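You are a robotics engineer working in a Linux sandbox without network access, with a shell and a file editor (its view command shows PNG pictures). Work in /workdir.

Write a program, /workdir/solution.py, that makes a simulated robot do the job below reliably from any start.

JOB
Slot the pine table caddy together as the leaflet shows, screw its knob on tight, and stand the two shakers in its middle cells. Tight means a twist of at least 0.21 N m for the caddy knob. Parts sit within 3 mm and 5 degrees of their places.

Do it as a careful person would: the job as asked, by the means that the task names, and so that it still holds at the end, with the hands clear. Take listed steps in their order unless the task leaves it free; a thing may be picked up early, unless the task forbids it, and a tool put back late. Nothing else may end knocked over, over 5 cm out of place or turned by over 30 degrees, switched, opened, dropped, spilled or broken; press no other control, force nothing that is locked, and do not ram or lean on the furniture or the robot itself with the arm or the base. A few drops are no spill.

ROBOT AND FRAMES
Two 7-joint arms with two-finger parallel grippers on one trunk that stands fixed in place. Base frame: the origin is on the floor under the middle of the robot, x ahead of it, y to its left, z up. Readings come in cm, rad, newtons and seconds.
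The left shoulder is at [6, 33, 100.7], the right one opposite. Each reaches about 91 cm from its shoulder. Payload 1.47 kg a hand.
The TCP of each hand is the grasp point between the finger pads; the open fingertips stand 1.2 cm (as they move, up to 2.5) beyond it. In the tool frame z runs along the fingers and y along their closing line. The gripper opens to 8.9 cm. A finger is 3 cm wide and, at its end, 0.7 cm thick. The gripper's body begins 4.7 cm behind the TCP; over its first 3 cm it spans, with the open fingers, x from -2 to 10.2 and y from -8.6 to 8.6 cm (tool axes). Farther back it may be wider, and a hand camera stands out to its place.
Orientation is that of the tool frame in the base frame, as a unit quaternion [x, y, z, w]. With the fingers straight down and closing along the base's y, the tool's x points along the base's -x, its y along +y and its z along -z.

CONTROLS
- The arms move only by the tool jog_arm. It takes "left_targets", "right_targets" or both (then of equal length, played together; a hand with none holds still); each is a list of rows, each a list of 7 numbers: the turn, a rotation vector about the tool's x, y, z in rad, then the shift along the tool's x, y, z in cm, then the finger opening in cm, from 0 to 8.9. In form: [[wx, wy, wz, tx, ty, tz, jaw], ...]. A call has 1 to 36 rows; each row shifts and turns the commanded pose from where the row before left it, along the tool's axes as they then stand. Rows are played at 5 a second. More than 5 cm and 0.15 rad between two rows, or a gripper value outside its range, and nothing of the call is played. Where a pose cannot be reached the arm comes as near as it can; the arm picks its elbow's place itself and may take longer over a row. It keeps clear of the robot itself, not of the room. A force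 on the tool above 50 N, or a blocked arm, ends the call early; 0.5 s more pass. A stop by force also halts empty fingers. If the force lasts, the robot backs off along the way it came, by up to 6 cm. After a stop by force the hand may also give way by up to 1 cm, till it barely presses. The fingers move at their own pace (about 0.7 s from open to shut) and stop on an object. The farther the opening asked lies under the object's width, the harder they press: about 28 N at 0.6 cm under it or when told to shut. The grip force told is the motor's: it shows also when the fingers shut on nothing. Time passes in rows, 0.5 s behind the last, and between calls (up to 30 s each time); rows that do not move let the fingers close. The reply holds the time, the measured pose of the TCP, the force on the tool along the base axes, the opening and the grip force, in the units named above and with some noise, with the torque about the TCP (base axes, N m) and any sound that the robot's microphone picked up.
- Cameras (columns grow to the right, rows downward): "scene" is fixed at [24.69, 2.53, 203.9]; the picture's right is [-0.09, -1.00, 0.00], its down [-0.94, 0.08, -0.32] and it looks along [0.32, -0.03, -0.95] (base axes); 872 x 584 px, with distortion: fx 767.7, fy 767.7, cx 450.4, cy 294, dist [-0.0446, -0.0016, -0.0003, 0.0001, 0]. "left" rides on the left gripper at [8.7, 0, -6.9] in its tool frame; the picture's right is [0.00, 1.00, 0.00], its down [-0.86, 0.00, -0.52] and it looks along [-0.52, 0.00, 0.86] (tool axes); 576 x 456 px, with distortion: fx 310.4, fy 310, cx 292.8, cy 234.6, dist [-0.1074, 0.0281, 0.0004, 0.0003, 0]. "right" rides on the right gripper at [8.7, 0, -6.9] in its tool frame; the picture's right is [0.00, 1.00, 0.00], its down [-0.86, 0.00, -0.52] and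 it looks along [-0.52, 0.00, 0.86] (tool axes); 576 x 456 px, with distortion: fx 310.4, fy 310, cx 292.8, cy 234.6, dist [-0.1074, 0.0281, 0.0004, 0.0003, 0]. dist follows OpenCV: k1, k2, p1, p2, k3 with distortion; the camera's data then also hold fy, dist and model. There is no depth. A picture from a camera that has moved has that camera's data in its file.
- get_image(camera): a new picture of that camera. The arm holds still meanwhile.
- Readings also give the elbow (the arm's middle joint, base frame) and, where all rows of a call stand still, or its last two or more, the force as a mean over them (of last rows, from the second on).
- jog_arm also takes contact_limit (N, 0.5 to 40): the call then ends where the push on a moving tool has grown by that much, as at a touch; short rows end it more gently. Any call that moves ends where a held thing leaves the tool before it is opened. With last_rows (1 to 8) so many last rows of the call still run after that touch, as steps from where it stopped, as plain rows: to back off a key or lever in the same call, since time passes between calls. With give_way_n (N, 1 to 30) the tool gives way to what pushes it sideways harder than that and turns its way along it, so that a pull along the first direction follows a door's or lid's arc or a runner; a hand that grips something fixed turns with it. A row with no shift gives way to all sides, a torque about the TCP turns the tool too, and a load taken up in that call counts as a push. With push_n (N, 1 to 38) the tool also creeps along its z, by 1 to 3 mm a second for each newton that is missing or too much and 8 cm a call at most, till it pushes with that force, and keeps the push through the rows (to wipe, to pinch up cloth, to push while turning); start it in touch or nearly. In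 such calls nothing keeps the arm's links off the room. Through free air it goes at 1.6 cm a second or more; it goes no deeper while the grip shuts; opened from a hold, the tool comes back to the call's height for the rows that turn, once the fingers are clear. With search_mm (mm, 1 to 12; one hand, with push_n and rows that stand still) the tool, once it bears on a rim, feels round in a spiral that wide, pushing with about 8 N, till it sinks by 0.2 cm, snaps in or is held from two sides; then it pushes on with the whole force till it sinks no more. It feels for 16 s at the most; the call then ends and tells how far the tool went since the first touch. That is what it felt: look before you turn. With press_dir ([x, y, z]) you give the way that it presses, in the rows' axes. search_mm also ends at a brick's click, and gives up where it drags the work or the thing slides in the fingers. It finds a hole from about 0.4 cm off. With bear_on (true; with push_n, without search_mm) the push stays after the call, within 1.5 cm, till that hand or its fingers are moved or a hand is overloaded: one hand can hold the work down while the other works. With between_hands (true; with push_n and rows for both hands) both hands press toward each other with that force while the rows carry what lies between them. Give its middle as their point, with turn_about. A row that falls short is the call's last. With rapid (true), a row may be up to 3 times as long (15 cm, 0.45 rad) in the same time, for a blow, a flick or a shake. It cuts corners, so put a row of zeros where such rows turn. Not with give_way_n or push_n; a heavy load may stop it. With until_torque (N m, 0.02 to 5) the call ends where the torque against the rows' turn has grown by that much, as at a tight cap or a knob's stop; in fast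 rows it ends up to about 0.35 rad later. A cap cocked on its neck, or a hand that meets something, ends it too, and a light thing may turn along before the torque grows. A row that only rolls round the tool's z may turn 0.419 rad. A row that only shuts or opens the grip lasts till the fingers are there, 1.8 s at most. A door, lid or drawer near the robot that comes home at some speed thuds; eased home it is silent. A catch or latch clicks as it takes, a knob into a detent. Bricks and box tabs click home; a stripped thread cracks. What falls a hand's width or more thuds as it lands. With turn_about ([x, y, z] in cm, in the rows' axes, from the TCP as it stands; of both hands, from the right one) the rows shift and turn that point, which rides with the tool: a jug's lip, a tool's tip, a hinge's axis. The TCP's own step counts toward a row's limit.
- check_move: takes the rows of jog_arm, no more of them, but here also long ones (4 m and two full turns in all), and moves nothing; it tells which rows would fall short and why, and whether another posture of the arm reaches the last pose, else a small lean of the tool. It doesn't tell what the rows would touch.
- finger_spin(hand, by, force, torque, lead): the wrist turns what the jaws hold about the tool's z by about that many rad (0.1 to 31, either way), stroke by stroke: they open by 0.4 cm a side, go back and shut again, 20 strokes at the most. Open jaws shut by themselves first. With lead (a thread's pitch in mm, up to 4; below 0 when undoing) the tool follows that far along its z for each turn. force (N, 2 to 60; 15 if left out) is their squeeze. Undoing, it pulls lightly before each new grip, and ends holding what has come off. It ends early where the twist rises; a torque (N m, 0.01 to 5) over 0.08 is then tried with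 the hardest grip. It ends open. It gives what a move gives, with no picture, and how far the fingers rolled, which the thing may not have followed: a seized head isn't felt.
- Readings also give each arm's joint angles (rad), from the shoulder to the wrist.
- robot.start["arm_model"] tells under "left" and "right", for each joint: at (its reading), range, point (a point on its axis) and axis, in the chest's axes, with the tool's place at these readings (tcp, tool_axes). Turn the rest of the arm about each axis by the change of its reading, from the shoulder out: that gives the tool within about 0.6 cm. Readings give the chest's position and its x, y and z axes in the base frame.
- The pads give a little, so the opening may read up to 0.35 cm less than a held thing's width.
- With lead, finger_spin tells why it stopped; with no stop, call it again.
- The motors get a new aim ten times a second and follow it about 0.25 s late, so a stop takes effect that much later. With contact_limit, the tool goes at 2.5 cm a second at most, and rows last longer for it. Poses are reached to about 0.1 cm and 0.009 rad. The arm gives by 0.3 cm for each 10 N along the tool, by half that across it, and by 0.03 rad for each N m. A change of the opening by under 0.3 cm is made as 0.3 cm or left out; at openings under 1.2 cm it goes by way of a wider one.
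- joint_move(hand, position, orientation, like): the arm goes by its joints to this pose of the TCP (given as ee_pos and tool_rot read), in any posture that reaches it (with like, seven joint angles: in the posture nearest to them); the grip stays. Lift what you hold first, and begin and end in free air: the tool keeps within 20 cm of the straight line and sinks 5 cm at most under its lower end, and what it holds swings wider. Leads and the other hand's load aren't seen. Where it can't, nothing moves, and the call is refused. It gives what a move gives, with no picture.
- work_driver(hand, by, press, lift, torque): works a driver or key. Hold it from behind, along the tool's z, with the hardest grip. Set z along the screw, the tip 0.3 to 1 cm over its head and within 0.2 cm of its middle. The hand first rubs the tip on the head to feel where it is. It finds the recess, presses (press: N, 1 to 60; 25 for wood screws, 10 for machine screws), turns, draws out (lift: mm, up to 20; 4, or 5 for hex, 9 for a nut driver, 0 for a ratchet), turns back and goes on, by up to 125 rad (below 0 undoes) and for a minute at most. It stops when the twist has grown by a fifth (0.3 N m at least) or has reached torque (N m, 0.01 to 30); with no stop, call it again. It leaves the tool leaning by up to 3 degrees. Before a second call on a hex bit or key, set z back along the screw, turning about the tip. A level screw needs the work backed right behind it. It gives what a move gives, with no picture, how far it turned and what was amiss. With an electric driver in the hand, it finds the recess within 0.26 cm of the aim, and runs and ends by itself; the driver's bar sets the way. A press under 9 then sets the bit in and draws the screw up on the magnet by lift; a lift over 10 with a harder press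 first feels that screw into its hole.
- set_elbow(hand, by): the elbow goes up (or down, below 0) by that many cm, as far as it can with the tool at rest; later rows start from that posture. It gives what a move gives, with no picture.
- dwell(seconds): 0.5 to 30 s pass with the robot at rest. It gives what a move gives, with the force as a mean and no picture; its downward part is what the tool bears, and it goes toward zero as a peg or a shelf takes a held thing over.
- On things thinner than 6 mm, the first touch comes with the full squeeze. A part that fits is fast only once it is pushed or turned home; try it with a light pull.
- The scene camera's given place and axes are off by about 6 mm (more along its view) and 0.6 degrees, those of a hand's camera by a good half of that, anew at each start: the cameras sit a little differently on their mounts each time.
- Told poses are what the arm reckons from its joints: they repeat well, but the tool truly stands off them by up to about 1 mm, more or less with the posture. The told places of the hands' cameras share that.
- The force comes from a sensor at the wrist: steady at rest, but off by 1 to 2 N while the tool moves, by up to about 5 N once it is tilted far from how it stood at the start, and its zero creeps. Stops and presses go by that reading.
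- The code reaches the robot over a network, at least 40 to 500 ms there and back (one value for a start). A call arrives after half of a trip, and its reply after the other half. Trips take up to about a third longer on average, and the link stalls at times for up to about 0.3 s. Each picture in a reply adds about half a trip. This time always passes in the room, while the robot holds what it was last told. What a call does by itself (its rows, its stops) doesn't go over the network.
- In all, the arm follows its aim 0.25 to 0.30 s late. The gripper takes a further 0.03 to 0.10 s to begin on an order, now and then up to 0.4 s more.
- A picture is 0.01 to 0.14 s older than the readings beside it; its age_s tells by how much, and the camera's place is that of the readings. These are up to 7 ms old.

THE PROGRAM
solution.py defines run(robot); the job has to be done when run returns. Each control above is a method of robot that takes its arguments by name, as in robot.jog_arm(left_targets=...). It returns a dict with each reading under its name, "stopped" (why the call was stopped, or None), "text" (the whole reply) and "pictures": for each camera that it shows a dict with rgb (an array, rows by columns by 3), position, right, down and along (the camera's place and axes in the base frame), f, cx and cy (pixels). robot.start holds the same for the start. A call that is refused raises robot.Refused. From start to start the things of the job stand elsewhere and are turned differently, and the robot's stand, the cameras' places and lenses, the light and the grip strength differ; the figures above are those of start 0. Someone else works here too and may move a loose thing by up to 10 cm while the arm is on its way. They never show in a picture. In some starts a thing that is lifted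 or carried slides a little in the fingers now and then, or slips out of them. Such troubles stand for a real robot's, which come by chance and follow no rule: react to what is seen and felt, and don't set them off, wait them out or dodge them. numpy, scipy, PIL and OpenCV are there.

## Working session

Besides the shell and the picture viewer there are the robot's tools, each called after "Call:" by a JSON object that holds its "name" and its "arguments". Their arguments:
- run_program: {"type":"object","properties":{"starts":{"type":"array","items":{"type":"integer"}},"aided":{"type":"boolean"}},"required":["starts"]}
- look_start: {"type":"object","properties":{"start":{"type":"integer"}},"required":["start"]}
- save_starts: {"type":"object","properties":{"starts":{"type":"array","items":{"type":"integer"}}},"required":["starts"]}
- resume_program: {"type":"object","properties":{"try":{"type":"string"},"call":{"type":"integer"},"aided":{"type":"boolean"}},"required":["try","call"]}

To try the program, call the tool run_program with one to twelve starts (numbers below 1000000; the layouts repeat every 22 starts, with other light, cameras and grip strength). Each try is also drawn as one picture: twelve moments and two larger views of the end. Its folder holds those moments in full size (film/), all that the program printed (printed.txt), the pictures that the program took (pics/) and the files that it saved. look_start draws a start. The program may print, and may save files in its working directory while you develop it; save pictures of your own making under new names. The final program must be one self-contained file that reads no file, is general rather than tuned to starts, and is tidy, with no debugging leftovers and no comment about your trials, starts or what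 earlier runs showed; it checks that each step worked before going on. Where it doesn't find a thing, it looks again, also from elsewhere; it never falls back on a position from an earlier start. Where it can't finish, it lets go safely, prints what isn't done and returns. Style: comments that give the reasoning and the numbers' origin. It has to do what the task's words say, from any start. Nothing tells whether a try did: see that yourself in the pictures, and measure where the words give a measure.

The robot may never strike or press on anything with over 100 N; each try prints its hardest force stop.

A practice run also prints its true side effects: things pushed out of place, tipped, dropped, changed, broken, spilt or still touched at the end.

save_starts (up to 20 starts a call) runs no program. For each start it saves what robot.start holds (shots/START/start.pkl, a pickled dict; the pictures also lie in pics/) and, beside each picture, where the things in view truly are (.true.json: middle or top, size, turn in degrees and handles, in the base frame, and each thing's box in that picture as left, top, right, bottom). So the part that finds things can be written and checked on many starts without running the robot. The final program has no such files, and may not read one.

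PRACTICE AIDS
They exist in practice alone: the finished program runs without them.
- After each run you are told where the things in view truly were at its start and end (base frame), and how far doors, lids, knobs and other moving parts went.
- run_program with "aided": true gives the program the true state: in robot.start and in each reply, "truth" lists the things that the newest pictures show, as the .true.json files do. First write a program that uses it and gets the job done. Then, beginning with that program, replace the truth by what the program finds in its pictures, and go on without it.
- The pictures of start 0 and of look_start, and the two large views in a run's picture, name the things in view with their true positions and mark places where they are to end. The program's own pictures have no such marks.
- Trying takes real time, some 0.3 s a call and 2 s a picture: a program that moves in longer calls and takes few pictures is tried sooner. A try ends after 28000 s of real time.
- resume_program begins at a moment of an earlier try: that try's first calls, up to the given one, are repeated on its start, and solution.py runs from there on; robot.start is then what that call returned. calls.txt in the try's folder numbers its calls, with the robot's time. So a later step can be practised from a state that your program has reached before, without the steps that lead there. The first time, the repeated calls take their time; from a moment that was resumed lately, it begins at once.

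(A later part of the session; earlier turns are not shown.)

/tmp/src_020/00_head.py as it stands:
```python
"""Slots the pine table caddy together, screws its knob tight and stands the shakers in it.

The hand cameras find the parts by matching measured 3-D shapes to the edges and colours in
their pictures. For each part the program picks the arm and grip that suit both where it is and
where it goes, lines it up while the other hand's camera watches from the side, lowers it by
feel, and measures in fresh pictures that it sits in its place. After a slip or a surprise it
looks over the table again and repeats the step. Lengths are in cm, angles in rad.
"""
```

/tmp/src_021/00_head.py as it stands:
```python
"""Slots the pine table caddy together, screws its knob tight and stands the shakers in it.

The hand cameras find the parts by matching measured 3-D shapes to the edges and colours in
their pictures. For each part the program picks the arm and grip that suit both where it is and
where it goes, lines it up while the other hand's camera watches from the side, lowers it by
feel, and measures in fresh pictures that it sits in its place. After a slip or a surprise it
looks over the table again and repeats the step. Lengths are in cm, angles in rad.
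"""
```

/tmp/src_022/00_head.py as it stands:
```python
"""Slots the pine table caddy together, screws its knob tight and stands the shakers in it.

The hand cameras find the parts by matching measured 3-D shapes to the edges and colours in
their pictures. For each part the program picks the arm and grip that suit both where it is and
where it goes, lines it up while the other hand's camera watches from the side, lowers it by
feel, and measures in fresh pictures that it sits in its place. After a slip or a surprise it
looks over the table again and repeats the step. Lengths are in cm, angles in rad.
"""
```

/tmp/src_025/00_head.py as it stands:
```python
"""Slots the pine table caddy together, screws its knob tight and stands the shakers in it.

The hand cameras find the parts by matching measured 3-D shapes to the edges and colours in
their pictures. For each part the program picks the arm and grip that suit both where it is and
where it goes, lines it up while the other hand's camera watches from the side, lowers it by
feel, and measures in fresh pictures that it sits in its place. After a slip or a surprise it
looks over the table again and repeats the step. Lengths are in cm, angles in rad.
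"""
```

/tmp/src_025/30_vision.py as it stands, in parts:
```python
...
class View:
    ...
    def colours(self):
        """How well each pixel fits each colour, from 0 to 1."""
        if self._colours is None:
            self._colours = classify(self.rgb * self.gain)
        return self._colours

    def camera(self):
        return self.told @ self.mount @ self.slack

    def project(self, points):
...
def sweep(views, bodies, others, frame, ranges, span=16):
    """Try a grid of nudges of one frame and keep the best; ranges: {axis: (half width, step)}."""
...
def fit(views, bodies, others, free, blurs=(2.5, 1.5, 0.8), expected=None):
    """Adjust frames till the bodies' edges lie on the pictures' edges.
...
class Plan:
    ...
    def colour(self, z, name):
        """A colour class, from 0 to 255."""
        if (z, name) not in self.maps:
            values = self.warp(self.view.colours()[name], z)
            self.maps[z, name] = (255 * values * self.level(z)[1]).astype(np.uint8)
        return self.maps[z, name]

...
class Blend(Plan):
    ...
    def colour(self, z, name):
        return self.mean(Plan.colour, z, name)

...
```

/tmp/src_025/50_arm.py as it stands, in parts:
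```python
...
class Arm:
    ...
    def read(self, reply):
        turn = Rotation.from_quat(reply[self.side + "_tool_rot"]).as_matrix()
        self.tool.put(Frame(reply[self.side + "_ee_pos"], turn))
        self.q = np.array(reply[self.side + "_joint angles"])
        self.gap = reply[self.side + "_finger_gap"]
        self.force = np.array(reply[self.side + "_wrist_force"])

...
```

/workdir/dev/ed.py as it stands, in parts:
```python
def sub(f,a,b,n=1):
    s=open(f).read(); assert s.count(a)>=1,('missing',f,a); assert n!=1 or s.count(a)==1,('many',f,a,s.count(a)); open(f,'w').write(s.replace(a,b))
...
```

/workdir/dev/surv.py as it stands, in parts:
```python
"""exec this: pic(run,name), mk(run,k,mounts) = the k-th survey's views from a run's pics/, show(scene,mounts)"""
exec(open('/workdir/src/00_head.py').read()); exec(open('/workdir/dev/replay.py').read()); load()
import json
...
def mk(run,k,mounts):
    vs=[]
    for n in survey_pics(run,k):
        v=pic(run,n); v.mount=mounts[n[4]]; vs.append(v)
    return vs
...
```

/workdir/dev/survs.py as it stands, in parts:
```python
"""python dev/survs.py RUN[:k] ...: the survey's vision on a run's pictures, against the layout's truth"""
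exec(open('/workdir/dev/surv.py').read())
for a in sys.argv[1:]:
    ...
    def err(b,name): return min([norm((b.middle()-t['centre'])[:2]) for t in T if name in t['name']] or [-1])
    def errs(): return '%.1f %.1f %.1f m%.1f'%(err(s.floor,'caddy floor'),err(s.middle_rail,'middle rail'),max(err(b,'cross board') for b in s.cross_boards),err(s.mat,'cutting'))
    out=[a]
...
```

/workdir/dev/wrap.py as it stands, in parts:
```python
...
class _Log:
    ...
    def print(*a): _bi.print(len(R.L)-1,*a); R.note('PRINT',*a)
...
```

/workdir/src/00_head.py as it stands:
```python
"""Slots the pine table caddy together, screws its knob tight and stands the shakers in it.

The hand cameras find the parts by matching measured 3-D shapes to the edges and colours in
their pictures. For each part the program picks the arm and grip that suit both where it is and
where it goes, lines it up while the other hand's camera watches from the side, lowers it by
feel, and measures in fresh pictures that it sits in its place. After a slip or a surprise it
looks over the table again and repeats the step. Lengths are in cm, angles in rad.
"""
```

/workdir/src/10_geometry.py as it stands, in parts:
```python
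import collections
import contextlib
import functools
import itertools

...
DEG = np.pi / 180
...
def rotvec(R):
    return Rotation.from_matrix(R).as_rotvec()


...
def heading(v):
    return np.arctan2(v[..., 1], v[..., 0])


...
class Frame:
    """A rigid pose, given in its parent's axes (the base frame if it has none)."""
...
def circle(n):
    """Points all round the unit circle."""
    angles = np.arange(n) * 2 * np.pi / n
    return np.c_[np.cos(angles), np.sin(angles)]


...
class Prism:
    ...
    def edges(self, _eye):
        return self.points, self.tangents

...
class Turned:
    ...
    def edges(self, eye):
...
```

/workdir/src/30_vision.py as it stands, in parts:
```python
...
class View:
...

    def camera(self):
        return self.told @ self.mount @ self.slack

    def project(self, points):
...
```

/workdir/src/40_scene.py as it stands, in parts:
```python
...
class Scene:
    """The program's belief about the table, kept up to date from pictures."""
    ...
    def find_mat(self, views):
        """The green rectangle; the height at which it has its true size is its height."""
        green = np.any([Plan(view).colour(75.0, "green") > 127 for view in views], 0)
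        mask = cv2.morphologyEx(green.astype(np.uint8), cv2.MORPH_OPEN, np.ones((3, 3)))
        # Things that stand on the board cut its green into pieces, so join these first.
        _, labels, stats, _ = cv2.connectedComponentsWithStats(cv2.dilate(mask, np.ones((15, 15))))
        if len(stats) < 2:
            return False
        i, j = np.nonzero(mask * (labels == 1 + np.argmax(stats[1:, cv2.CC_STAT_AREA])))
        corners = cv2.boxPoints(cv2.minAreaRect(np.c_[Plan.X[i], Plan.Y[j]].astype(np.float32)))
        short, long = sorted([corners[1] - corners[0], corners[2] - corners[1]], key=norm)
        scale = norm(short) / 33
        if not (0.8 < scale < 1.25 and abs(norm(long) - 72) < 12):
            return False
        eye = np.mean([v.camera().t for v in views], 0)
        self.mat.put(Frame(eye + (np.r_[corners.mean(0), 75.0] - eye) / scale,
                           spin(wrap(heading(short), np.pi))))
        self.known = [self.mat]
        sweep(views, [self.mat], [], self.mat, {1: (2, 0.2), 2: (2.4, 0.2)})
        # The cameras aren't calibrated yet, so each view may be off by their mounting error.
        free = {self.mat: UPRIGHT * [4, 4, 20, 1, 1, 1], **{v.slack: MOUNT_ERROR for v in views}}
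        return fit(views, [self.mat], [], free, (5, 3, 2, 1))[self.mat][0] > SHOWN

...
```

```bash
cd /workdir; sed -i "s/err(s.mat,'cutting'))/s.mat.into(s.long_rack.t)[1])/" dev/survs.py; cat /tmp/runs.txt | OMP_NUM_THREADS=1 timeout 570 xargs -n 27 -P 2 python dev/survs.py > /tmp/surv2.txt 2>&1; sort /tmp/surv2.txt
```

```text
019_start66 find 0.77 0.62 0.62 err 0.1 0.2 0.2 m26.0 | 0.82 0.66 0.60 z74.76  err 0.0 0.1 0.1 m26.0 cpu14
019_start67 find 0.60 0.61 0.70 err 1.4 1.1 1.3 m26.0 | 0.85 0.73 0.71 z74.75  err 0.1 0.1 0.1 m26.0 cpu12
019_start68 find 0.78 0.71 0.71 err 0.2 0.4 0.2 m26.0 | 0.83 0.72 0.64 z74.72  err 0.1 0.0 0.2 m26.0 cpu11
019_start69 find 0.73 0.61 0.70 err 0.5 0.3 0.4 m26.0 | 0.82 0.71 0.70 z74.77  err 0.1 0.1 0.1 m26.0 cpu11
019_start70 find 0.59 0.53 0.65 err 0.8 0.5 0.8 m26.3 | 0.86 0.70 0.72 z74.65  err 0.1 0.1 0.2 m26.0 cpu13
019_start71 find 0.50 0.68 0.42 err 2.2 2.2 1.7 m25.5 | 0.85 0.73 0.72 z74.71  err 0.0 0.1 0.1 m26.0 cpu14
019_start72 find 0.83 0.58 0.72 err 0.5 0.5 0.6 m25.9 | 0.82 0.64 0.72 z74.66  err 0.1 0.1 0.1 m25.9 cpu12
019_start73 find 0.72 0.62 0.69 err 0.7 0.5 0.7 m26.3 | 0.81 0.63 0.65 z74.64  err 0.1 0.1 0.2 m26.0 cpu12
019_start74 find 0.65 0.58 0.68 err 1.2 1.0 1.0 m26.0 | 0.84 0.74 0.63 z74.66  err 0.0 0.0 0.1 m26.0 cpu13
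019_start75 find 0.72 0.69 0.59 err 0.3 0.4 0.2 m25.4 | 0.79 0.70 0.70 z74.83  err 0.1 0.0 0.1 m26.0 cpu19
019_start76 find 0.64 0.69 0.59 err 0.1 0.5 0.6 m26.7 | 0.83 0.72 0.71 z74.79  err 0.1 0.1 0.2 m26.0 cpu13
019_start77 find 0.85 0.66 0.71 err 0.1 0.1 0.1 m26.0 | 0.83 0.70 0.70 z74.70  err 0.0 0.1 0.2 m26.0 cpu11
020_start78 find 0.54 0.61 0.52 err 0.3 0.6 0.8 m25.8 | 0.83 0.65 0.71 z74.75  err 0.0 0.0 0.0 m25.9 cpu16
020_start79 find 0.79 0.67 0.74 err 0.7 0.5 0.8 m26.3 | 0.86 0.72 0.74 z74.80  err 0.1 0.1 0.1 m26.0 cpu13
020_start80 find 0.78 0.63 0.72 err 0.4 0.5 0.3 m26.3 | 0.81 0.67 0.68 z74.62  err 0.1 0.1 0.1 m26.0 cpu15
020_start81 find 0.70 0.65 0.72 err 0.6 0.4 0.6 m28.9 | 0.78 0.70 0.67 z74.65  err 0.0 0.0 0.2 m26.0 cpu16
020_start82 find 0.81 0.65 0.73 err 0.2 0.1 0.2 m26.0 | 0.81 0.67 0.75 z74.66  err 0.1 0.0 0.1 m26.0 cpu15
020_start83 find 0.43 0.57 0.61 err 0.9 1.2 2.4 m27.3 | 0.85 0.72 0.70 z74.71  err 0.1 0.0 0.1 m26.0 cpu13
020_start84 find 0.62 0.67 0.62 err 0.3 0.3 0.4 m26.1 | 0.84 0.68 0.66 z74.79  err 0.1 0.1 0.1 m26.0 cpu15
020_start85 find 0.77 0.67 0.64 err 0.1 0.3 0.1 m25.9 | 0.75 0.66 0.63 z74.78  err 0.1 0.1 0.1 m26.0 cpu15
020_start86 find 0.82 0.69 0.72 err 0.5 0.4 0.4 m26.1 | 0.83 0.74 0.72 z74.69  err 0.1 0.1 0.1 m26.0 cpu12
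020_start87 find 0.80 0.68 0.75 err 0.4 0.4 0.3 m26.2 | 0.85 0.72 0.74 z74.78  err 0.0 0.2 0.1 m26.1 cpu14
020_start88 find 0.73 0.73 0.72 err 0.5 0.4 0.6 m26.0 | 0.83 0.72 0.72 z74.76  err 0.0 0.0 0.1 m26.0 cpu12
020_start89 find 0.58 0.59 0.67 err 1.5 1.1 1.3 m26.0 | 0.82 0.71 0.68 z74.85  err 0.1 0.1 0.1 m26.0 cpu11
021_start100 find 0.76 0.68 0.56 err 0.4 0.4 0.7 m26.3 | 0.83 0.68 0.67 z74.82  err 0.0 0.1 0.0 m26.0 cpu13
021_start101 find 0.80 0.64 0.67 err 0.3 0.3 0.3 m26.1 | 0.80 0.66 0.64 z74.76  err 0.0 0.1 0.1 m26.0 cpu12
021_start90 find 0.69 0.64 0.70 err 0.3 0.5 0.3 m25.9 | 0.84 0.68 0.67 z74.66  err 0.0 0.0 0.2 m26.0 cpu12
021_start91 find 0.79 0.66 0.64 err 0.3 0.0 0.3 m25.9 | 0.81 0.69 0.67 z74.75  err 0.0 0.1 0.0 m26.0 cpu18
021_start92 find 0.77 0.67 0.70 err 0.5 0.4 0.5 m26.1 | 0.75 0.65 0.66 z74.83  err 0.1 0.1 0.1 m26.0 cpu11
021_start93 find 0.67 0.72 0.57 err 0.3 0.1 0.7 m25.3 | 0.87 0.72 0.72 z74.74  err 0.1 0.1 0.1 m26.0 cpu15
021_start94 find 0.79 0.66 0.71 err 0.2 0.3 0.2 m25.9 | 0.80 0.69 0.73 z74.83  err 0.1 0.1 0.1 m25.9 cpu11
021_start95 find 0.74 0.59 0.68 err 0.6 0.6 0.3 m26.3 | 0.83 0.69 0.67 z74.77  err 0.1 0.1 0.1 m26.0 cpu12
021_start96 find 0.65 0.63 0.68 err 0.7 0.6 0.6 m26.0 | 0.80 0.72 0.66 z74.72  err 0.1 0.1 0.2 m26.0 cpu12
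021_start97 find 0.80 0.72 0.63 err 0.3 0.3 0.4 m25.5 | 0.88 0.73 0.73 z74.90  err 0.1 0.1 0.1 m26.0 cpu12
021_start98 find 0.65 0.68 0.67 err 0.4 0.7 0.3 m26.7 | 0.84 0.69 0.72 z74.75  err 0.1 0.0 0.1 m26.0 cpu11
021_start99 find 0.85 0.73 0.76 err 0.3 0.4 0.4 m26.0 | 0.86 0.71 0.72 z74.79  err 0.1 0.0 0.1 m26.0 cpu10
025_start102 find 0.75 0.60 0.69 err 0.6 0.6 0.5 m26.3 | 0.80 0.62 0.66 z74.72  err 0.0 0.1 0.1 m26.0 cpu11
025_start103 find 0.58 0.55 0.73 err 1.0 1.1 1.1 m28.1 | 0.81 0.70 0.69 z74.65  err 0.1 0.0 0.1 m26.0 cpu17
025_start103:1 find 0.62 0.54 0.74 err 0.7 0.6 0.8 m30.8 | 0.79 0.70 0.70 z74.64  err 0.1 0.0 0.1 m26.0 cpu15
025_start103:2 find 0.68 0.00 0.53 err 0.2 72.2 0.6 m18.4
025_start104 find 0.81 0.68 0.73 err 0.2 0.2 0.3 m26.0 | 0.43 0.71 0.75 z74.50 | 0.43 0.71 0.75 z74.49 | 0.43 0.71 0.75 z74.49 POOR err 0.2 0.2 0.1 m26.0 cpu21
025_start104:1 find 0.00 0.47 0.65 err 73.8 3.1 2.7 m27.3
025_start105 find 0.54 0.66 0.70 err 0.8 1.0 1.1 m26.2 | 0.85 0.74 0.75 z74.76  err 0.1 0.1 0.1 m26.1 cpu15
025_start106 find 0.56 0.70 0.61 err 0.9 1.0 0.8 m25.9 | 0.82 0.64 0.65 z74.83  err 0.1 0.1 0.1 m26.0 cpu12
025_start107 find 0.81 0.67 0.69 err 0.3 0.4 0.3 m26.2 | 0.81 0.66 0.66 z74.71  err 0.0 0.1 0.0 m26.0 cpu15
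025_start107:1 find 0.82 0.68 0.69 err 0.2 0.3 0.1 m26.2 | 0.82 0.65 0.67 z74.69  err 0.0 0.1 0.0 m26.0 cpu14
025_start107:2 find 0.78 0.71 0.68 err 0.4 0.5 0.4 m26.2 | 0.82 0.67 0.66 z74.72  err 0.0 0.1 0.1 m26.0 cpu15
025_start108 find 0.70 0.54 0.71 err 0.4 0.6 0.2 m26.5 | 0.83 0.62 0.62 z74.75  err 0.1 0.1 0.1 m26.0 cpu15
025_start109 find 0.80 0.67 0.69 err 0.3 0.4 0.3 m26.0 | 0.80 0.68 0.64 z74.68  err 0.0 0.0 0.1 m26.0 cpu16
025_start110 find 0.78 0.63 0.68 err 0.3 0.5 0.2 m26.1 | 0.86 0.68 0.66 z74.77  err 0.0 0.0 0.1 m26.0 cpu12
025_start111 find 0.61 0.61 0.69 err 1.3 1.2 1.1 m26.0 | 0.84 0.71 0.68 z74.73  err 0.0 0.0 0.1 m26.0 cpu14
025_start112 find 0.82 0.69 0.70 err 0.2 0.2 0.2 m25.9 | 0.82 0.70 0.68 z74.63  err 0.1 0.0 0.0 m26.0 cpu12
025_start113 find 0.76 0.65 0.67 err 0.6 0.5 0.6 m25.9 | 0.86 0.71 0.65 z74.77  err 0.0 0.1 0.1 m26.0 cpu12
```

```bash
cd /workdir; cat runs/025_start104/printed.txt; cat runs/025_start103/printed.txt; ls runs/025_start104/pics | grep png | head -30 | tr '\n' ' '; echo; ls runs/025_start103/pics | grep png | head -40 | tr '\n' ' '; cat > /tmp/t.py <<'EOF'
exec(open('/workdir/dev/surv.py').read())
ims=[]
for run,k in (('025_start104',1),('025_start103',2),('020_start83',0)):
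    mounts={'l':Frame(),'r':Frame()}; s=Scene(); views=mk(run,k,mounts)[:2]
    print(s.find_mat(views), s.mat.t, heading(s.mat.R[:,0])/DEG, [np.r_[v.slack.t,rotvec(v.slack.R)/DEG] for v in views], [v.camera().t for v in views])
    row=[]
    for v in views:
        im=v.rgb.astype(np.uint8).copy(); p,_=s.mat.edges(v.camera().t)
        for u in v.project(p): cv2.circle(im,tuple(int(x) for x in u),1,(255,0,0),-1)
        row.append(im)
    ims.append(np.hstack(row))
cv2.imwrite('/tmp/o.png',np.vstack(ims)[...,::-1])
EOF
python /tmp/t.py
```

```text
find the parts: the pictures of the caddy floor don't agree with each other
The caddy is done.
find the parts: the pictures of the long rack don't agree with each other
find the parts: the pictures of the long rack don't agree with each other
stand shaker 2 in its cell: the shaker doesn't sit in its place
The caddy is done.
000_left.png 000_right.png 000_scene.png 004_left.png 005_right.png 009_left.png 012_left.png 014_left.png 017_left.png 021_right.png 023_right.png 026_right.png 028_right.png 032_left.png 033_right.png 037_left.png 038_right.png 042_left.png 045_left.png 047_left.png 050_left.png 054_right.png 056_right.png 059_right.png 061_right.png 065_left.png 074_left.png 081_left.png 083_left.png 087_right.png 
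000_left.png 000_right.png 000_scene.png 004_left.png 005_right.png 009_left.png 012_left.png 014_left.png 017_left.png 021_right.png 023_right.png 026_right.png 028_right.png 032_left.png 033_right.png 037_left.png 038_right.png 043_left.png 045_left.png 048_left.png 050_left.png 054_right.png 057_right.png 059_right.png 062_right.png 066_left.png 067_right.png 071_left.png 072_right.png 076_left.png 078_left.png 081_left.png 083_left.png 087_right.png 089_right.png 092_right.png 094_right.png 097_right.png 105_right.png 110_right.png True [69.98  4.17 76.01] -1.104739767850963 [array([-0.7 , -0.55,  0.06, -0.78,  2.79, -0.16]), array([ 0.52,  0.56, -0.07,  0.79,  2.82, -0.41])] [array([ 60.49,  28.84, 118.06]), array([ 59.4 , -16.55, 118.13])]
True [ 69.37 -16.7   74.6 ] 1.4503547094713387 [array([ 0.21, -0.25, -0.18,  0.22, -0.43, -0.11]), array([ 0.09,  0.3 ,  0.08,  0.25, -0.36, -0.08])] [array([ 56.82,  -0.94, 106.17]), array([ 66.4 , -13.5 , 101.65])]
True [69.98  6.76 75.6 ] -2.1514902172977686 [array([-0.9 , -0.7 ,  0.88, -0.56,  2.73, -0.37]), array([ 0.7 ,  0.69, -0.92,  0.6 ,  2.74, -0.36])] [array([ 60.64,  28.86, 117.2 ]), array([ 59.29, -16.63, 118.97])]
```

View /tmp/o.png

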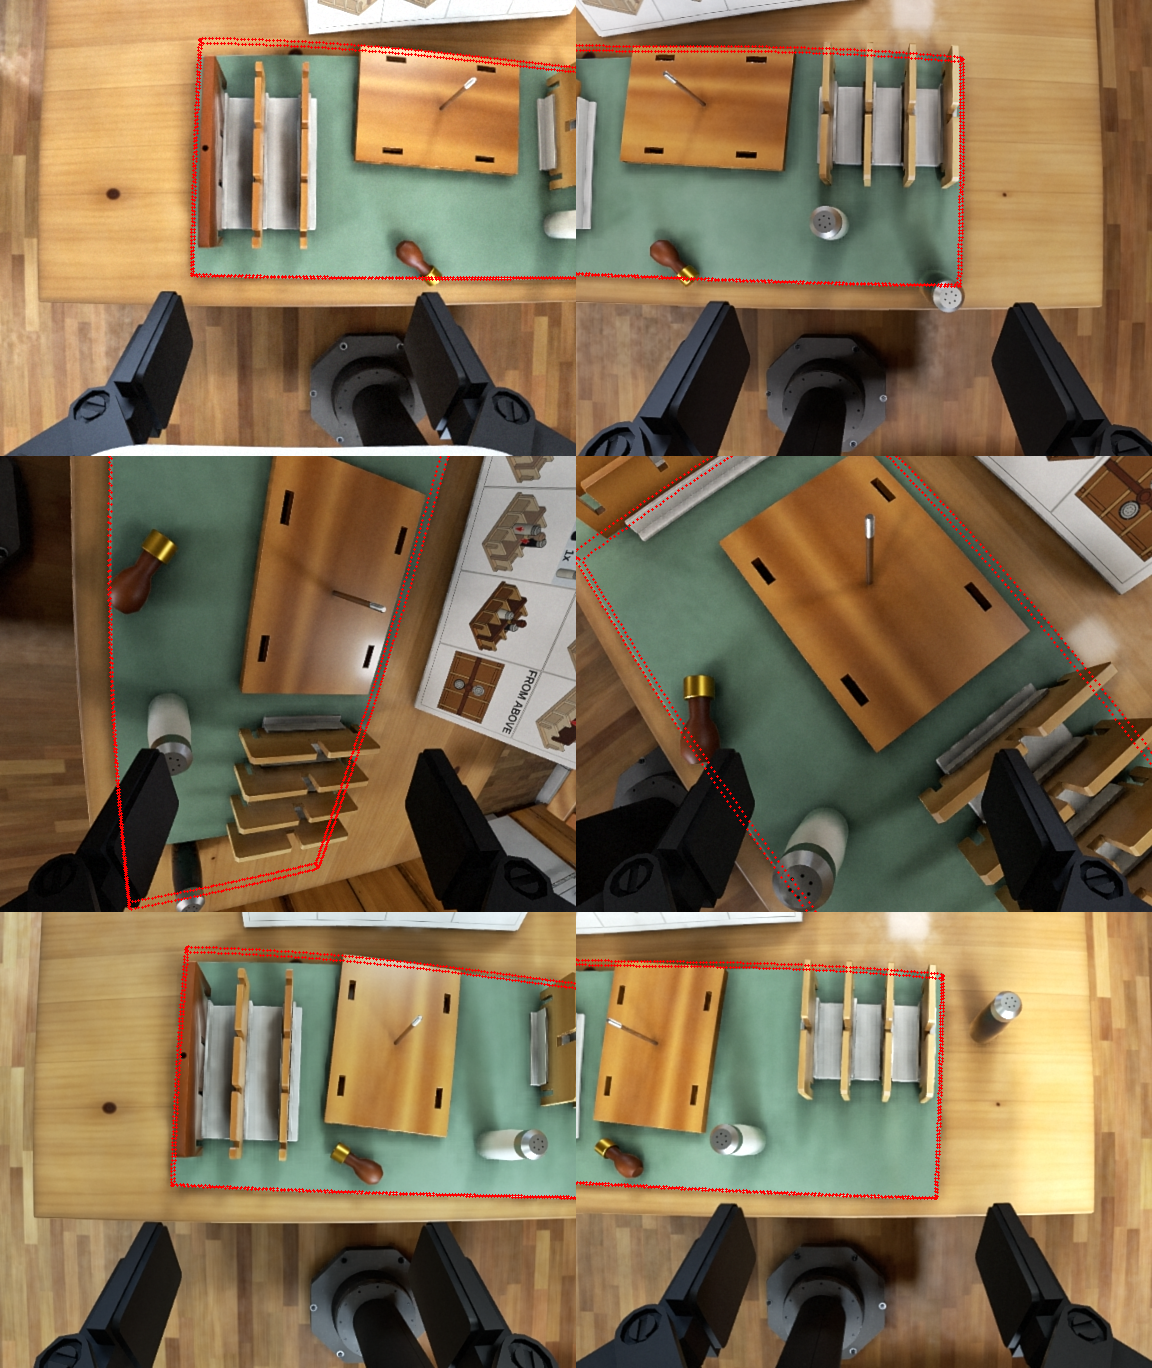

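```bash
cd /workdir; cat > /tmp/e2.py <<'EOF'
exec(open('/workdir/dev/ed.py').read())
sub('/workdir/src/00_head.py','import contextlib\n','import contextlib\nimport copy\n') if 'import contextlib' in open('/workdir/src/00_head.py').read() else sub(G,'import contextlib\n','import contextlib\nimport copy\n')
sub(V,'''    def camera(self):
        return self.told @ self.mount @ self.slack
''','''    def only(self, colour):
        """The same view, with no edges but those that border on a colour."""
        view, near = copy.copy(self), cv2.dilate(self.colours()[colour], np.ones((7, 7)))
        view.gx, view.gy = self.gx * near[..., None], self.gy * near[..., None]
        return view

    def camera(self):
        return self.told @ self.mount @ self.slack
''')
sub(S,'''        self.known = [self.mat]
        sweep(views''','''        # What overhangs the board has edges that would pass for its own.
        self.known, views = [self.mat], [view.only("green") for view in views]
        sweep(views''')
EOF
python /tmp/e2.py; cat src/00_head.py; cat > /tmp/t.py <<'EOF'
exec(open('/workdir/dev/surv.py').read())
for a in open('/tmp/runs.txt').read().split():
    if a=='025_start103:2': continue
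    run,k=(a+':0').split(':')[:2]
    mounts={'l':Frame(),'r':Frame()}; s=Scene(); views=mk(run,int(k),mounts)[:2]
    ok=s.find_mat(views); sc=fit([v.only('green') for v in views],[s.mat],[],{},(1,))[s.mat][0]
    print(a,ok,'%.2f'%sc, s.mat.t, *[np.r_[v.slack.t,rotvec(v.slack.R)/DEG].round(1) for v in views])
EOF
python /tmp/t.py
```

```text
"""Slots the pine table caddy together, screws its knob tight and stands the shakers in it.

The hand cameras find the parts by matching measured 3-D shapes to the edges and colours in
their pictures. For each part the program picks the arm and grip that suit both where it is and
where it goes, lines it up while the other hand's camera watches from the side, lowers it by
feel, and measures in fresh pictures that it sits in its place. After a slip or a surprise it
looks over the table again and repeats the step. Lengths are in cm, angles in rad.
"""
019_start66 True 0.76 [69.61  4.38 74.79] [-0.1 -0.  -0.2 -0.   0.   0.1] [ 0.1 -0.   0.2 -0.   0.4 -0.1]
019_start67 True 0.84 [69.74  1.71 74.39] [-0.2 -0.1  0.3  0.3  0.1  0. ] [ 0.2  0.1 -0.3 -0.3  0.1 -0.1]
019_start68 True 0.68 [69.39  7.87 74.72] [-0.2 -0.1  0.4 -0.1  0.  -0.2] [ 0.2  0.2 -0.4 -0.4 -0.2  0.1]
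019_start69 True 0.78 [69.08 -0.25 74.44] [-0.1 -0.2  0.  -0.1  0.5  0. ] [ 0.   0.2 -0.  -0.   0.4 -0.2]
019_start70 True 0.88 [67.65  7.17 74.18] [-0.1  0.1 -0.2 -0.2  0.   0.2] [ 0.1 -0.1  0.2  0.1 -0.  -0. ]
019_start71 True 0.66 [68.7  12.78 74.64] [-0.2  0.   0.3 -0.2  0.3 -0.2] [ 0.2 -0.  -0.3 -0.2 -0.   0.2]
019_start72 True 0.78 [68.62  8.9  74.17] [ 0.1  0.1  0.1 -0.1  0.1  0.1] [-0.1 -0.1 -0.1 -0.3  0.  -0. ]
019_start73 True 0.77 [70.25  9.25 74.73] [-0.2  0.1 -0.1 -0.1 -0.  -0. ] [ 0.2 -0.1  0.1 -0.3 -0.   0.1]
019_start74 True 0.79 [69.43  0.2  74.99] [-0.3 -0.1 -0.2  0.2 -0.3 -0.1] [ 0.4  0.1  0.2  0.   0.2 -0. ]
019_start75 True 0.71 [69.15 12.58 74.54] [-0.  -0.1  0.3  0.   0.4  0.5] [ 0.   0.1 -0.3 -0.3  0.1 -0.7]
019_start76 True 0.71 [69.09 14.5  74.52] [-0.2 -0.1  0.1 -0.1  0.1  0.1] [ 0.2  0.1 -0.1 -0.1 -0.4 -0.2]
019_start77 True 0.84 [69.62  6.35 74.79] [-0.  -0.  -0.  -0.2  0.2  0.1] [ 0.   0.  -0.   0.4 -0.2 -0.1]
020_start78 True 0.78 [69.17  9.22 74.57] [-0.4  0.  -0.3 -0.   0.2 -0.2] [ 0.3 -0.1  0.2 -0.3  0.2  0.2]
020_start79 True 0.77 [68.72  9.26 74.47] [-0.1 -0.1 -0.3  0.2 -0.4 -0.1] [ 0.1  0.1  0.3 -0.1 -0.1  0.1]
020_start80 True 0.77 [69.02  9.22 74.84] [-0.2 -0.  -0.1  0.   0.2 -0.3] [0.1 0.  0.1 0.1 0.4 0.2]
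020_start81 True 0.76 [69.39 -4.3  74.55] [-1.1 -0.1  0.5 -0.1  0.2 -0.3] [ 1.2  0.1 -0.6 -0.1  0.1  0.2]
020_start82 True 0.84 [70.12  7.03 74.63] [ 0.1 -0.1 -0.  -0.1  0.4 -0. ] [-0.1  0.1  0.  -0.3 -0.2 -0.1]
020_start83 True 0.68 [69.72  9.28 74.38] [-0.2 -0.2  0.2  0.  -0.2 -0.1] [ 0.2  0.2 -0.2 -0.2  0.1 -0.1]
020_start84 True 0.64 [70.11  8.77 74.79] [-0.6  0.1  0.3 -0.5  0.   0.1] [ 0.6 -0.1 -0.3 -0.1  0.4 -0. ]
020_start85 True 0.77 [69.05  8.99 74.68] [-0.2 -0.  -0.3  0.1 -0.3  0.1] [ 0.2  0.   0.3  0.   0.  -0.1]
020_start86 True 0.71 [69.3   8.55 74.09] [ 0.   0.1 -0.4  0.1 -0.2  0.5] [-0.  -0.1  0.4 -0.3 -0.4 -0.4]
020_start87 True 0.59 [68.12  9.72 74.08] [-0.2 -0.1 -0.1  0.   0.3 -0. ] [ 0.2  0.   0.1 -0.3  0.2 -0. ]
020_start88 True 0.67 [69.72  4.43 73.94] [-0.3 -0.2  0.   0.3  0.5 -0.2] [ 0.3  0.2 -0.1 -0.4  0.  -0. ]
020_start89 True 0.84 [69.62  1.95 74.2 ] [-0.1  0.1  0.3 -0.2 -0.1  0.1] [ 0.1 -0.1 -0.3  0.1  0.   0. ]
021_start100 True 0.79 [68.99  9.01 73.79] [-0.2  0.1 -0.5  0.1  0.4  0.1] [ 0.2 -0.1  0.5 -0.1  0.1 -0. ]
021_start101 True 0.77 [68.57  9.47 74.75] [ 0.1  0.  -0.3  0.1 -0.3 -0. ] [-0.  -0.   0.3  0.  -0.2  0. ]
021_start90 True 0.68 [69.39  7.84 74.24] [ 0.  -0.1  0.2  0.   0.1 -0. ] [-0.   0.1 -0.2 -0.5 -0.1 -0.1]
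021_start91 True 0.77 [68.87 -0.52 74.92] [ 0.   0.2 -0.2 -0.5 -0.   0.1] [-0.  -0.2  0.1  0.1  0.2  0.1]
021_start92 True 0.78 [69.01  7.13 74.9 ] [-0.3 -0.8  0.3  0.2 -0.1 -0.6] [ 0.3  0.8 -0.3  2.4 -0.3 -0.2]
021_start93 True 0.67 [68.19 13.12 74.53] [-0.  -0.   0.1 -0.   0.1  0. ] [ 0.   0.  -0.1 -0.4  0.  -0. ]
021_start94 True 0.76 [69.13  8.84 74.74] [-0.4 -0.  -0.2  0.  -0.1  0. ] [ 0.4  0.   0.2 -0.   0.6 -0. ]
021_start95 True 0.75 [69.99  9.55 74.47] [-0.4  0.  -0.2 -0.  -0.2 -0. ] [ 0.3 -0.   0.2  0.3  0.1  0. ]
021_start96 True 0.75 [69.04  0.08 74.5 ] [ 0.1  0.1  0.1 -0.2 -0.1  0.2] [-0.2 -0.1 -0.1  0.3 -0.  -0. ]
021_start97 True 0.74 [69.02 12.69 74.17] [-0.4  0.1 -0.1 -0.2  0.1 -0. ] [ 0.4 -0.1  0.1 -0.6 -0.2  0.1]
021_start98 True 0.75 [68.81 14.83 74.56] [-0.3 -0.1  0.  -0.   0.2 -0.1] [ 0.3  0.  -0.  -0.3 -0.3  0. ]
021_start99 True 0.87 [69.04  6.53 73.98] [-0.2  0.3 -0.4  0.1 -0.   0.3] [ 0.3 -0.3  0.4 -0.3  0.   0. ]
025_start102 True 0.77 [69.11  9.36 74.53] [-0.3 -0.   0.  -0.1 -0.  -0.2] [ 0.3  0.  -0.   0.  -0.2  0.2]
025_start103 True 0.76 [69.01 -4.13 74.33] [-1.1  0.  -0.2 -0.1 -0.2 -0. ] [ 1.2 -0.   0.2 -0.2 -0.6  0.1]
025_start104 True 0.85 [69.82  6.85 74.45] [ 0.1  0.1 -0.8  0.3 -0.5  0.2] [-0.1 -0.2  0.8 -0.2 -0.1 -0.1]
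025_start105 True 0.68 [70.15  9.21 74.46] [-0.3 -0.2  0.6 -0.2  0.4 -0.2] [ 0.3  0.2 -0.6 -0.   0.4 -0. ]
025_start106 True 0.64 [70.15  8.41 74.76] [-0.8  0.2 -0.3 -0.3  0.1  0.3] [ 0.8 -0.2  0.3 -0.3 -0.1 -0.1]
025_start107 True 0.78 [68.92  9.24 74.65] [-0.   0.  -0.1 -0.   0.1  0.1] [ 0.  -0.   0.1  0.   0.1 -0.1]
025_start108 True 0.72 [68.89  8.93 74.42] [-0.2 -0.1  0.4 -0.2  0.2  0.2] [ 0.2  0.1 -0.4  0.  -0.4 -0.3]
025_start109 True 0.64 [68.02  9.6  74.94] [ 0.  -0.1  0.1  0.1 -0.1  0.1] [ 0.   0.1 -0.1  0.2  0.  -0.2]
025_start110 True 0.76 [69.46  4.61 74.52] [ 0.   0.   0.  -0.2  0.1  0.2] [-0.  -0.  -0.  -0.  -0.  -0.1]
025_start111 True 0.84 [69.85  1.72 74.72] [-0.1  0.1  0.1  0.  -0.   0.2] [ 0.1 -0.1 -0.1 -0.2 -0.3 -0.1]
025_start112 True 0.69 [69.46  7.85 73.82] [ 0.   0.1 -0.1  0.   0.3 -0.1] [-0.  -0.1  0.1  0.1 -0.3  0.2]
025_start113 True 0.82 [69.27 -0.3  74.49] [-0.1 -0.1 -0.1  0.   0.2 -0.2] [ 0.1  0.1  0.1  0.1 -0.1  0.1]
025_start107:1 True 0.78 [68.89  9.21 74.64] [-0.1  0.  -0.1 -0.   0.1  0.2] [ 0.  -0.   0.1 -0.   0.1 -0.1]
025_start107:2 True 0.78 [68.87  9.28 74.67] [-0.1  0.1 -0.1 -0.   0.1  0.2] [ 0.1 -0.1  0.1 -0.1 -0.  -0.1]
025_start103:1 True 0.75 [68.99 -4.23 74.34] [-1.1  0.  -0.2 -0.1 -0.1 -0. ] [ 1.2 -0.1  0.1 -0.3 -0.5  0.1]
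025_start104:1 True 0.69 [69.83  6.92 74.46] [ 0.1  0.1 -0.8  0.3 -0.6  0.2] [-0.  -0.2  0.8 -0.2 -0.1 -0.1]
```

```bash
cd /workdir; grep -v 103:2 /tmp/runs.txt | OMP_NUM_THREADS=1 timeout 570 xargs -n 26 -P 2 python dev/survs.py > /tmp/surv3.txt 2>&1; sort /tmp/surv3.txt | sed 's/_start/_/; s/ find//; s/ err//g'
```

```text
019_66 0.82 0.64 0.63 0.1 0.2 0.2 m26.0 | 0.82 0.66 0.60 z74.76  0.0 0.1 0.1 m26.0 cpu12
019_67 0.85 0.72 0.72 0.1 0.2 0.1 m26.0 | 0.85 0.73 0.71 z74.75  0.1 0.1 0.1 m26.0 cpu11
019_68 0.83 0.72 0.71 0.2 0.3 0.2 m26.0 | 0.83 0.72 0.64 z74.72  0.1 0.0 0.2 m26.0 cpu10
019_69 0.80 0.71 0.71 0.1 0.2 0.1 m26.0 | 0.82 0.71 0.70 z74.77  0.1 0.1 0.1 m26.0 cpu11
019_70 0.86 0.65 0.73 0.2 0.0 0.3 m26.0 | 0.86 0.70 0.72 z74.65  0.1 0.1 0.2 m26.0 cpu10
019_71 0.84 0.70 0.69 0.4 0.4 0.4 m26.1 | 0.85 0.73 0.72 z74.71  0.0 0.1 0.1 m26.0 cpu10
019_72 0.82 0.59 0.73 0.3 0.3 0.4 m26.0 | 0.82 0.64 0.72 z74.66  0.1 0.1 0.1 m25.9 cpu11
019_73 0.82 0.62 0.69 0.3 0.3 0.4 m26.1 | 0.81 0.63 0.65 z74.63  0.1 0.1 0.2 m26.0 cpu10
019_74 0.82 0.70 0.70 0.3 0.3 0.3 m26.0 | 0.84 0.74 0.63 z74.66  0.0 0.0 0.1 m26.0 cpu11
019_75 0.80 0.71 0.72 0.3 0.1 0.2 m26.1 | 0.79 0.70 0.70 z74.83  0.1 0.0 0.1 m26.0 cpu14
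019_76 0.86 0.71 0.71 0.1 0.1 0.3 m26.0 | 0.83 0.72 0.71 z74.79  0.1 0.1 0.2 m26.0 cpu13
019_77 0.84 0.67 0.70 0.3 0.2 0.4 m26.0 | 0.83 0.70 0.70 z74.70  0.0 0.1 0.2 m26.0 cpu11
020_78 0.84 0.59 0.70 0.3 0.3 0.3 m26.0 | 0.83 0.64 0.72 z74.75  0.0 0.0 0.1 m26.0 cpu10
020_79 0.87 0.67 0.76 0.4 0.2 0.5 m26.1 | 0.86 0.72 0.74 z74.80  0.1 0.1 0.1 m26.0 cpu11
020_80 0.80 0.62 0.71 0.2 0.3 0.2 m26.1 | 0.81 0.67 0.68 z74.62  0.1 0.1 0.1 m26.0 cpu11
020_81 0.56 0.56 0.70 1.1 1.0 1.2 m28.1 | 0.78 0.70 0.67 z74.65  0.0 0.0 0.2 m26.0 cpu16
020_82 0.81 0.65 0.73 0.2 0.1 0.2 m26.0 | 0.81 0.67 0.75 z74.66  0.1 0.0 0.1 m26.0 cpu11
020_83 0.86 0.63 0.70 0.3 0.5 0.4 m26.2 | 0.85 0.72 0.70 z74.71  0.1 0.0 0.1 m26.0 cpu14
020_84 0.56 0.68 0.56 0.6 0.6 0.4 m26.0 | 0.84 0.68 0.66 z74.79  0.1 0.1 0.1 m26.0 cpu11
020_85 0.75 0.67 0.66 0.1 0.1 0.2 m26.1 | 0.75 0.66 0.63 z74.78  0.1 0.1 0.1 m26.0 cpu10
020_86 0.84 0.68 0.72 0.4 0.3 0.4 m26.1 | 0.83 0.74 0.71 z74.69  0.1 0.1 0.1 m26.0 cpu10
020_87 0.86 0.67 0.75 0.3 0.3 0.2 m26.1 | 0.85 0.72 0.74 z74.78  0.0 0.2 0.1 m26.1 cpu13
020_88 0.83 0.73 0.72 0.1 0.2 0.1 m26.1 | 0.83 0.72 0.72 z74.76  0.0 0.0 0.1 m26.0 cpu10
020_89 0.81 0.72 0.69 0.4 0.4 0.3 m26.0 | 0.82 0.71 0.68 z74.85  0.1 0.1 0.1 m26.0 cpu13
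021_100 0.84 0.69 0.71 0.1 0.0 0.2 m26.0 | 0.83 0.68 0.67 z74.82  0.0 0.1 0.0 m26.0 cpu10
021_101 0.82 0.63 0.67 0.2 0.1 0.2 m26.0 | 0.80 0.66 0.64 z74.76  0.0 0.1 0.1 m26.0 cpu10
021_90 0.84 0.67 0.70 0.3 0.2 0.2 m25.9 | 0.84 0.68 0.67 z74.66  0.0 0.0 0.2 m26.0 cpu12
021_91 0.82 0.71 0.64 0.2 0.3 0.3 m26.0 | 0.81 0.69 0.67 z74.75  0.0 0.1 0.0 m26.0 cpu13
021_92 0.58 0.65 0.63 1.3 1.0 1.6 m26.1 | 0.75 0.65 0.66 z74.83  0.1 0.1 0.1 m26.0 cpu10
021_93 0.82 0.74 0.71 0.2 0.3 0.4 m25.9 | 0.87 0.72 0.72 z74.74  0.1 0.1 0.1 m26.0 cpu11
021_94 0.77 0.64 0.72 0.2 0.1 0.3 m26.1 | 0.80 0.69 0.73 z74.83  0.1 0.1 0.1 m25.9 cpu10
021_95 0.82 0.59 0.69 0.3 0.4 0.1 m26.1 | 0.83 0.69 0.67 z74.77  0.1 0.1 0.1 m26.0 cpu10
021_96 0.79 0.73 0.69 0.2 0.2 0.3 m26.0 | 0.80 0.72 0.66 z74.72  0.1 0.1 0.2 m26.0 cpu11
021_97 0.88 0.74 0.75 0.2 0.0 0.3 m26.1 | 0.88 0.73 0.73 z74.90  0.1 0.1 0.1 m26.0 cpu11
021_98 0.85 0.70 0.72 0.3 0.3 0.4 m25.9 | 0.84 0.70 0.72 z74.75  0.1 0.0 0.1 m26.0 cpu14
021_99 0.86 0.73 0.75 0.3 0.4 0.3 m26.0 | 0.86 0.71 0.72 z74.79  0.1 0.0 0.1 m26.0 cpu13
025_102 0.82 0.60 0.68 0.4 0.4 0.4 m26.1 | 0.80 0.62 0.67 z74.72  0.0 0.1 0.1 m26.0 cpu12
025_103 0.58 0.55 0.73 0.9 1.2 1.0 m28.1 | 0.81 0.70 0.69 z74.65  0.1 0.0 0.1 m26.0 cpu19
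025_103:1 0.58 0.53 0.73 0.9 1.1 1.1 m28.1 | 0.79 0.70 0.70 z74.64  0.1 0.0 0.1 m26.0 cpu16
025_104 0.80 0.70 0.73 0.2 0.2 0.4 m26.0 | 0.43 0.71 0.76 z74.48 | 0.43 0.71 0.75 z74.49 | 0.43 0.71 0.75 z74.49 POOR 0.2 0.2 0.1 m26.0 cpu20
025_104:1 0.80 0.69 0.73 4.7 0.2 0.3 m26.0 | 0.83 0.69 0.71 z74.44  5.0 0.2 0.2 m26.0 cpu10
025_105 0.85 0.66 0.75 0.1 0.0 0.1 m26.0 | 0.85 0.74 0.75 z74.76  0.1 0.1 0.1 m26.1 cpu11
025_106 0.52 0.68 0.55 0.4 0.4 0.7 m26.1 | 0.82 0.64 0.65 z74.83  0.1 0.1 0.1 m26.0 cpu14
025_107 0.83 0.67 0.70 0.2 0.2 0.3 m25.9 | 0.81 0.66 0.66 z74.71  0.0 0.1 0.0 m26.0 cpu11
025_107:1 0.83 0.66 0.68 0.2 0.2 0.3 m26.0 | 0.82 0.65 0.67 z74.69  0.0 0.1 0.0 m26.0 cpu12
025_107:2 0.82 0.68 0.66 0.3 0.2 0.3 m25.9 | 0.82 0.67 0.66 z74.72  0.0 0.1 0.1 m26.0 cpu10
025_108 0.82 0.57 0.70 0.1 0.2 0.3 m26.1 | 0.83 0.62 0.62 z74.75  0.1 0.1 0.1 m26.0 cpu10
025_109 0.80 0.67 0.70 0.2 0.3 0.2 m26.1 | 0.80 0.68 0.64 z74.68  0.0 0.0 0.1 m26.0 cpu11
025_110 0.86 0.65 0.67 0.4 0.4 0.4 m26.1 | 0.86 0.68 0.66 z74.77  0.0 0.0 0.1 m26.0 cpu10
025_111 0.83 0.69 0.71 0.2 0.2 0.1 m26.0 | 0.84 0.71 0.68 z74.73  0.0 0.0 0.1 m26.0 cpu11
025_112 0.82 0.69 0.70 0.2 0.2 0.2 m25.9 | 0.82 0.70 0.68 z74.63  0.1 0.0 0.0 m26.0 cpu10
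025_113 0.85 0.73 0.68 0.2 0.2 0.2 m26.0 | 0.86 0.72 0.65 z74.77  0.0 0.1 0.1 m26.0 cpu13
```

```bash
cd /workdir; awk 'length>100' src/*.py; cat dev/batch.sh dev/build.sh; timeout 560 dev/batch.sh s26 "1 7 15 19" 2>&1 | tail -20
```

```text
#!/bin/bash
# dev/batch.sh TAG "starts" opts...   -> /tmp/mock/TAG_N.txt
t=$1; s=$2; shift 2; mkdir -p /tmp/mock; cd /workdir
echo $s | tr ' ' '\n' | xargs -P 2 -I{} sh -c "timeout 900 python dev/mock.py {} $* > /tmp/mock/${t}_{}.txt 2>&1"
for n in $s; do grep -v -E ' OK t|^   (seated|set down|travel|touch|joint_move)' /tmp/mock/${t}_$n.txt | cut -c1-200 | head -14; done
#!/bin/bash
cd /workdir; cat src/*.py > solution.py; [ "$1" = final ] || cat dev/wrap.py >> solution.py; [ "$1" = inject ] && cat dev/inject.py >> solution.py; python -m py_compile solution.py && wc -l solution.py
1 END torque 0.31 t 638 jm 8 in caddy 10 [array([ 0.01, -3.58,  1.4 ]), array([-0.  ,  3.54,  1.4 ])]
7 END torque 0.31 t 634 jm 10 in caddy 10 [array([0.  , 3.55, 1.4 ]), array([-0.  , -3.55,  1.4 ])]
15 END torque 0.31 t 628 jm 6 in caddy 10 [array([-0.  ,  3.55,  1.4 ]), array([ 0.  , -3.54,  1.4 ])]
19 END torque 0.31 t 604 jm 9 in caddy 10 [array([-0.  ,  3.54,  1.4 ]), array([-0.01, -3.55,  1.4 ])]
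```

```bash
cd /workdir; dev/build.sh final; python dev/lint.py solution.py; rm -rf /tmp/src_026; cp -r src /tmp/src_026
```

```text
3070 solution.py
unused edges _eye
unused vantage _eye
once __matmul__
```

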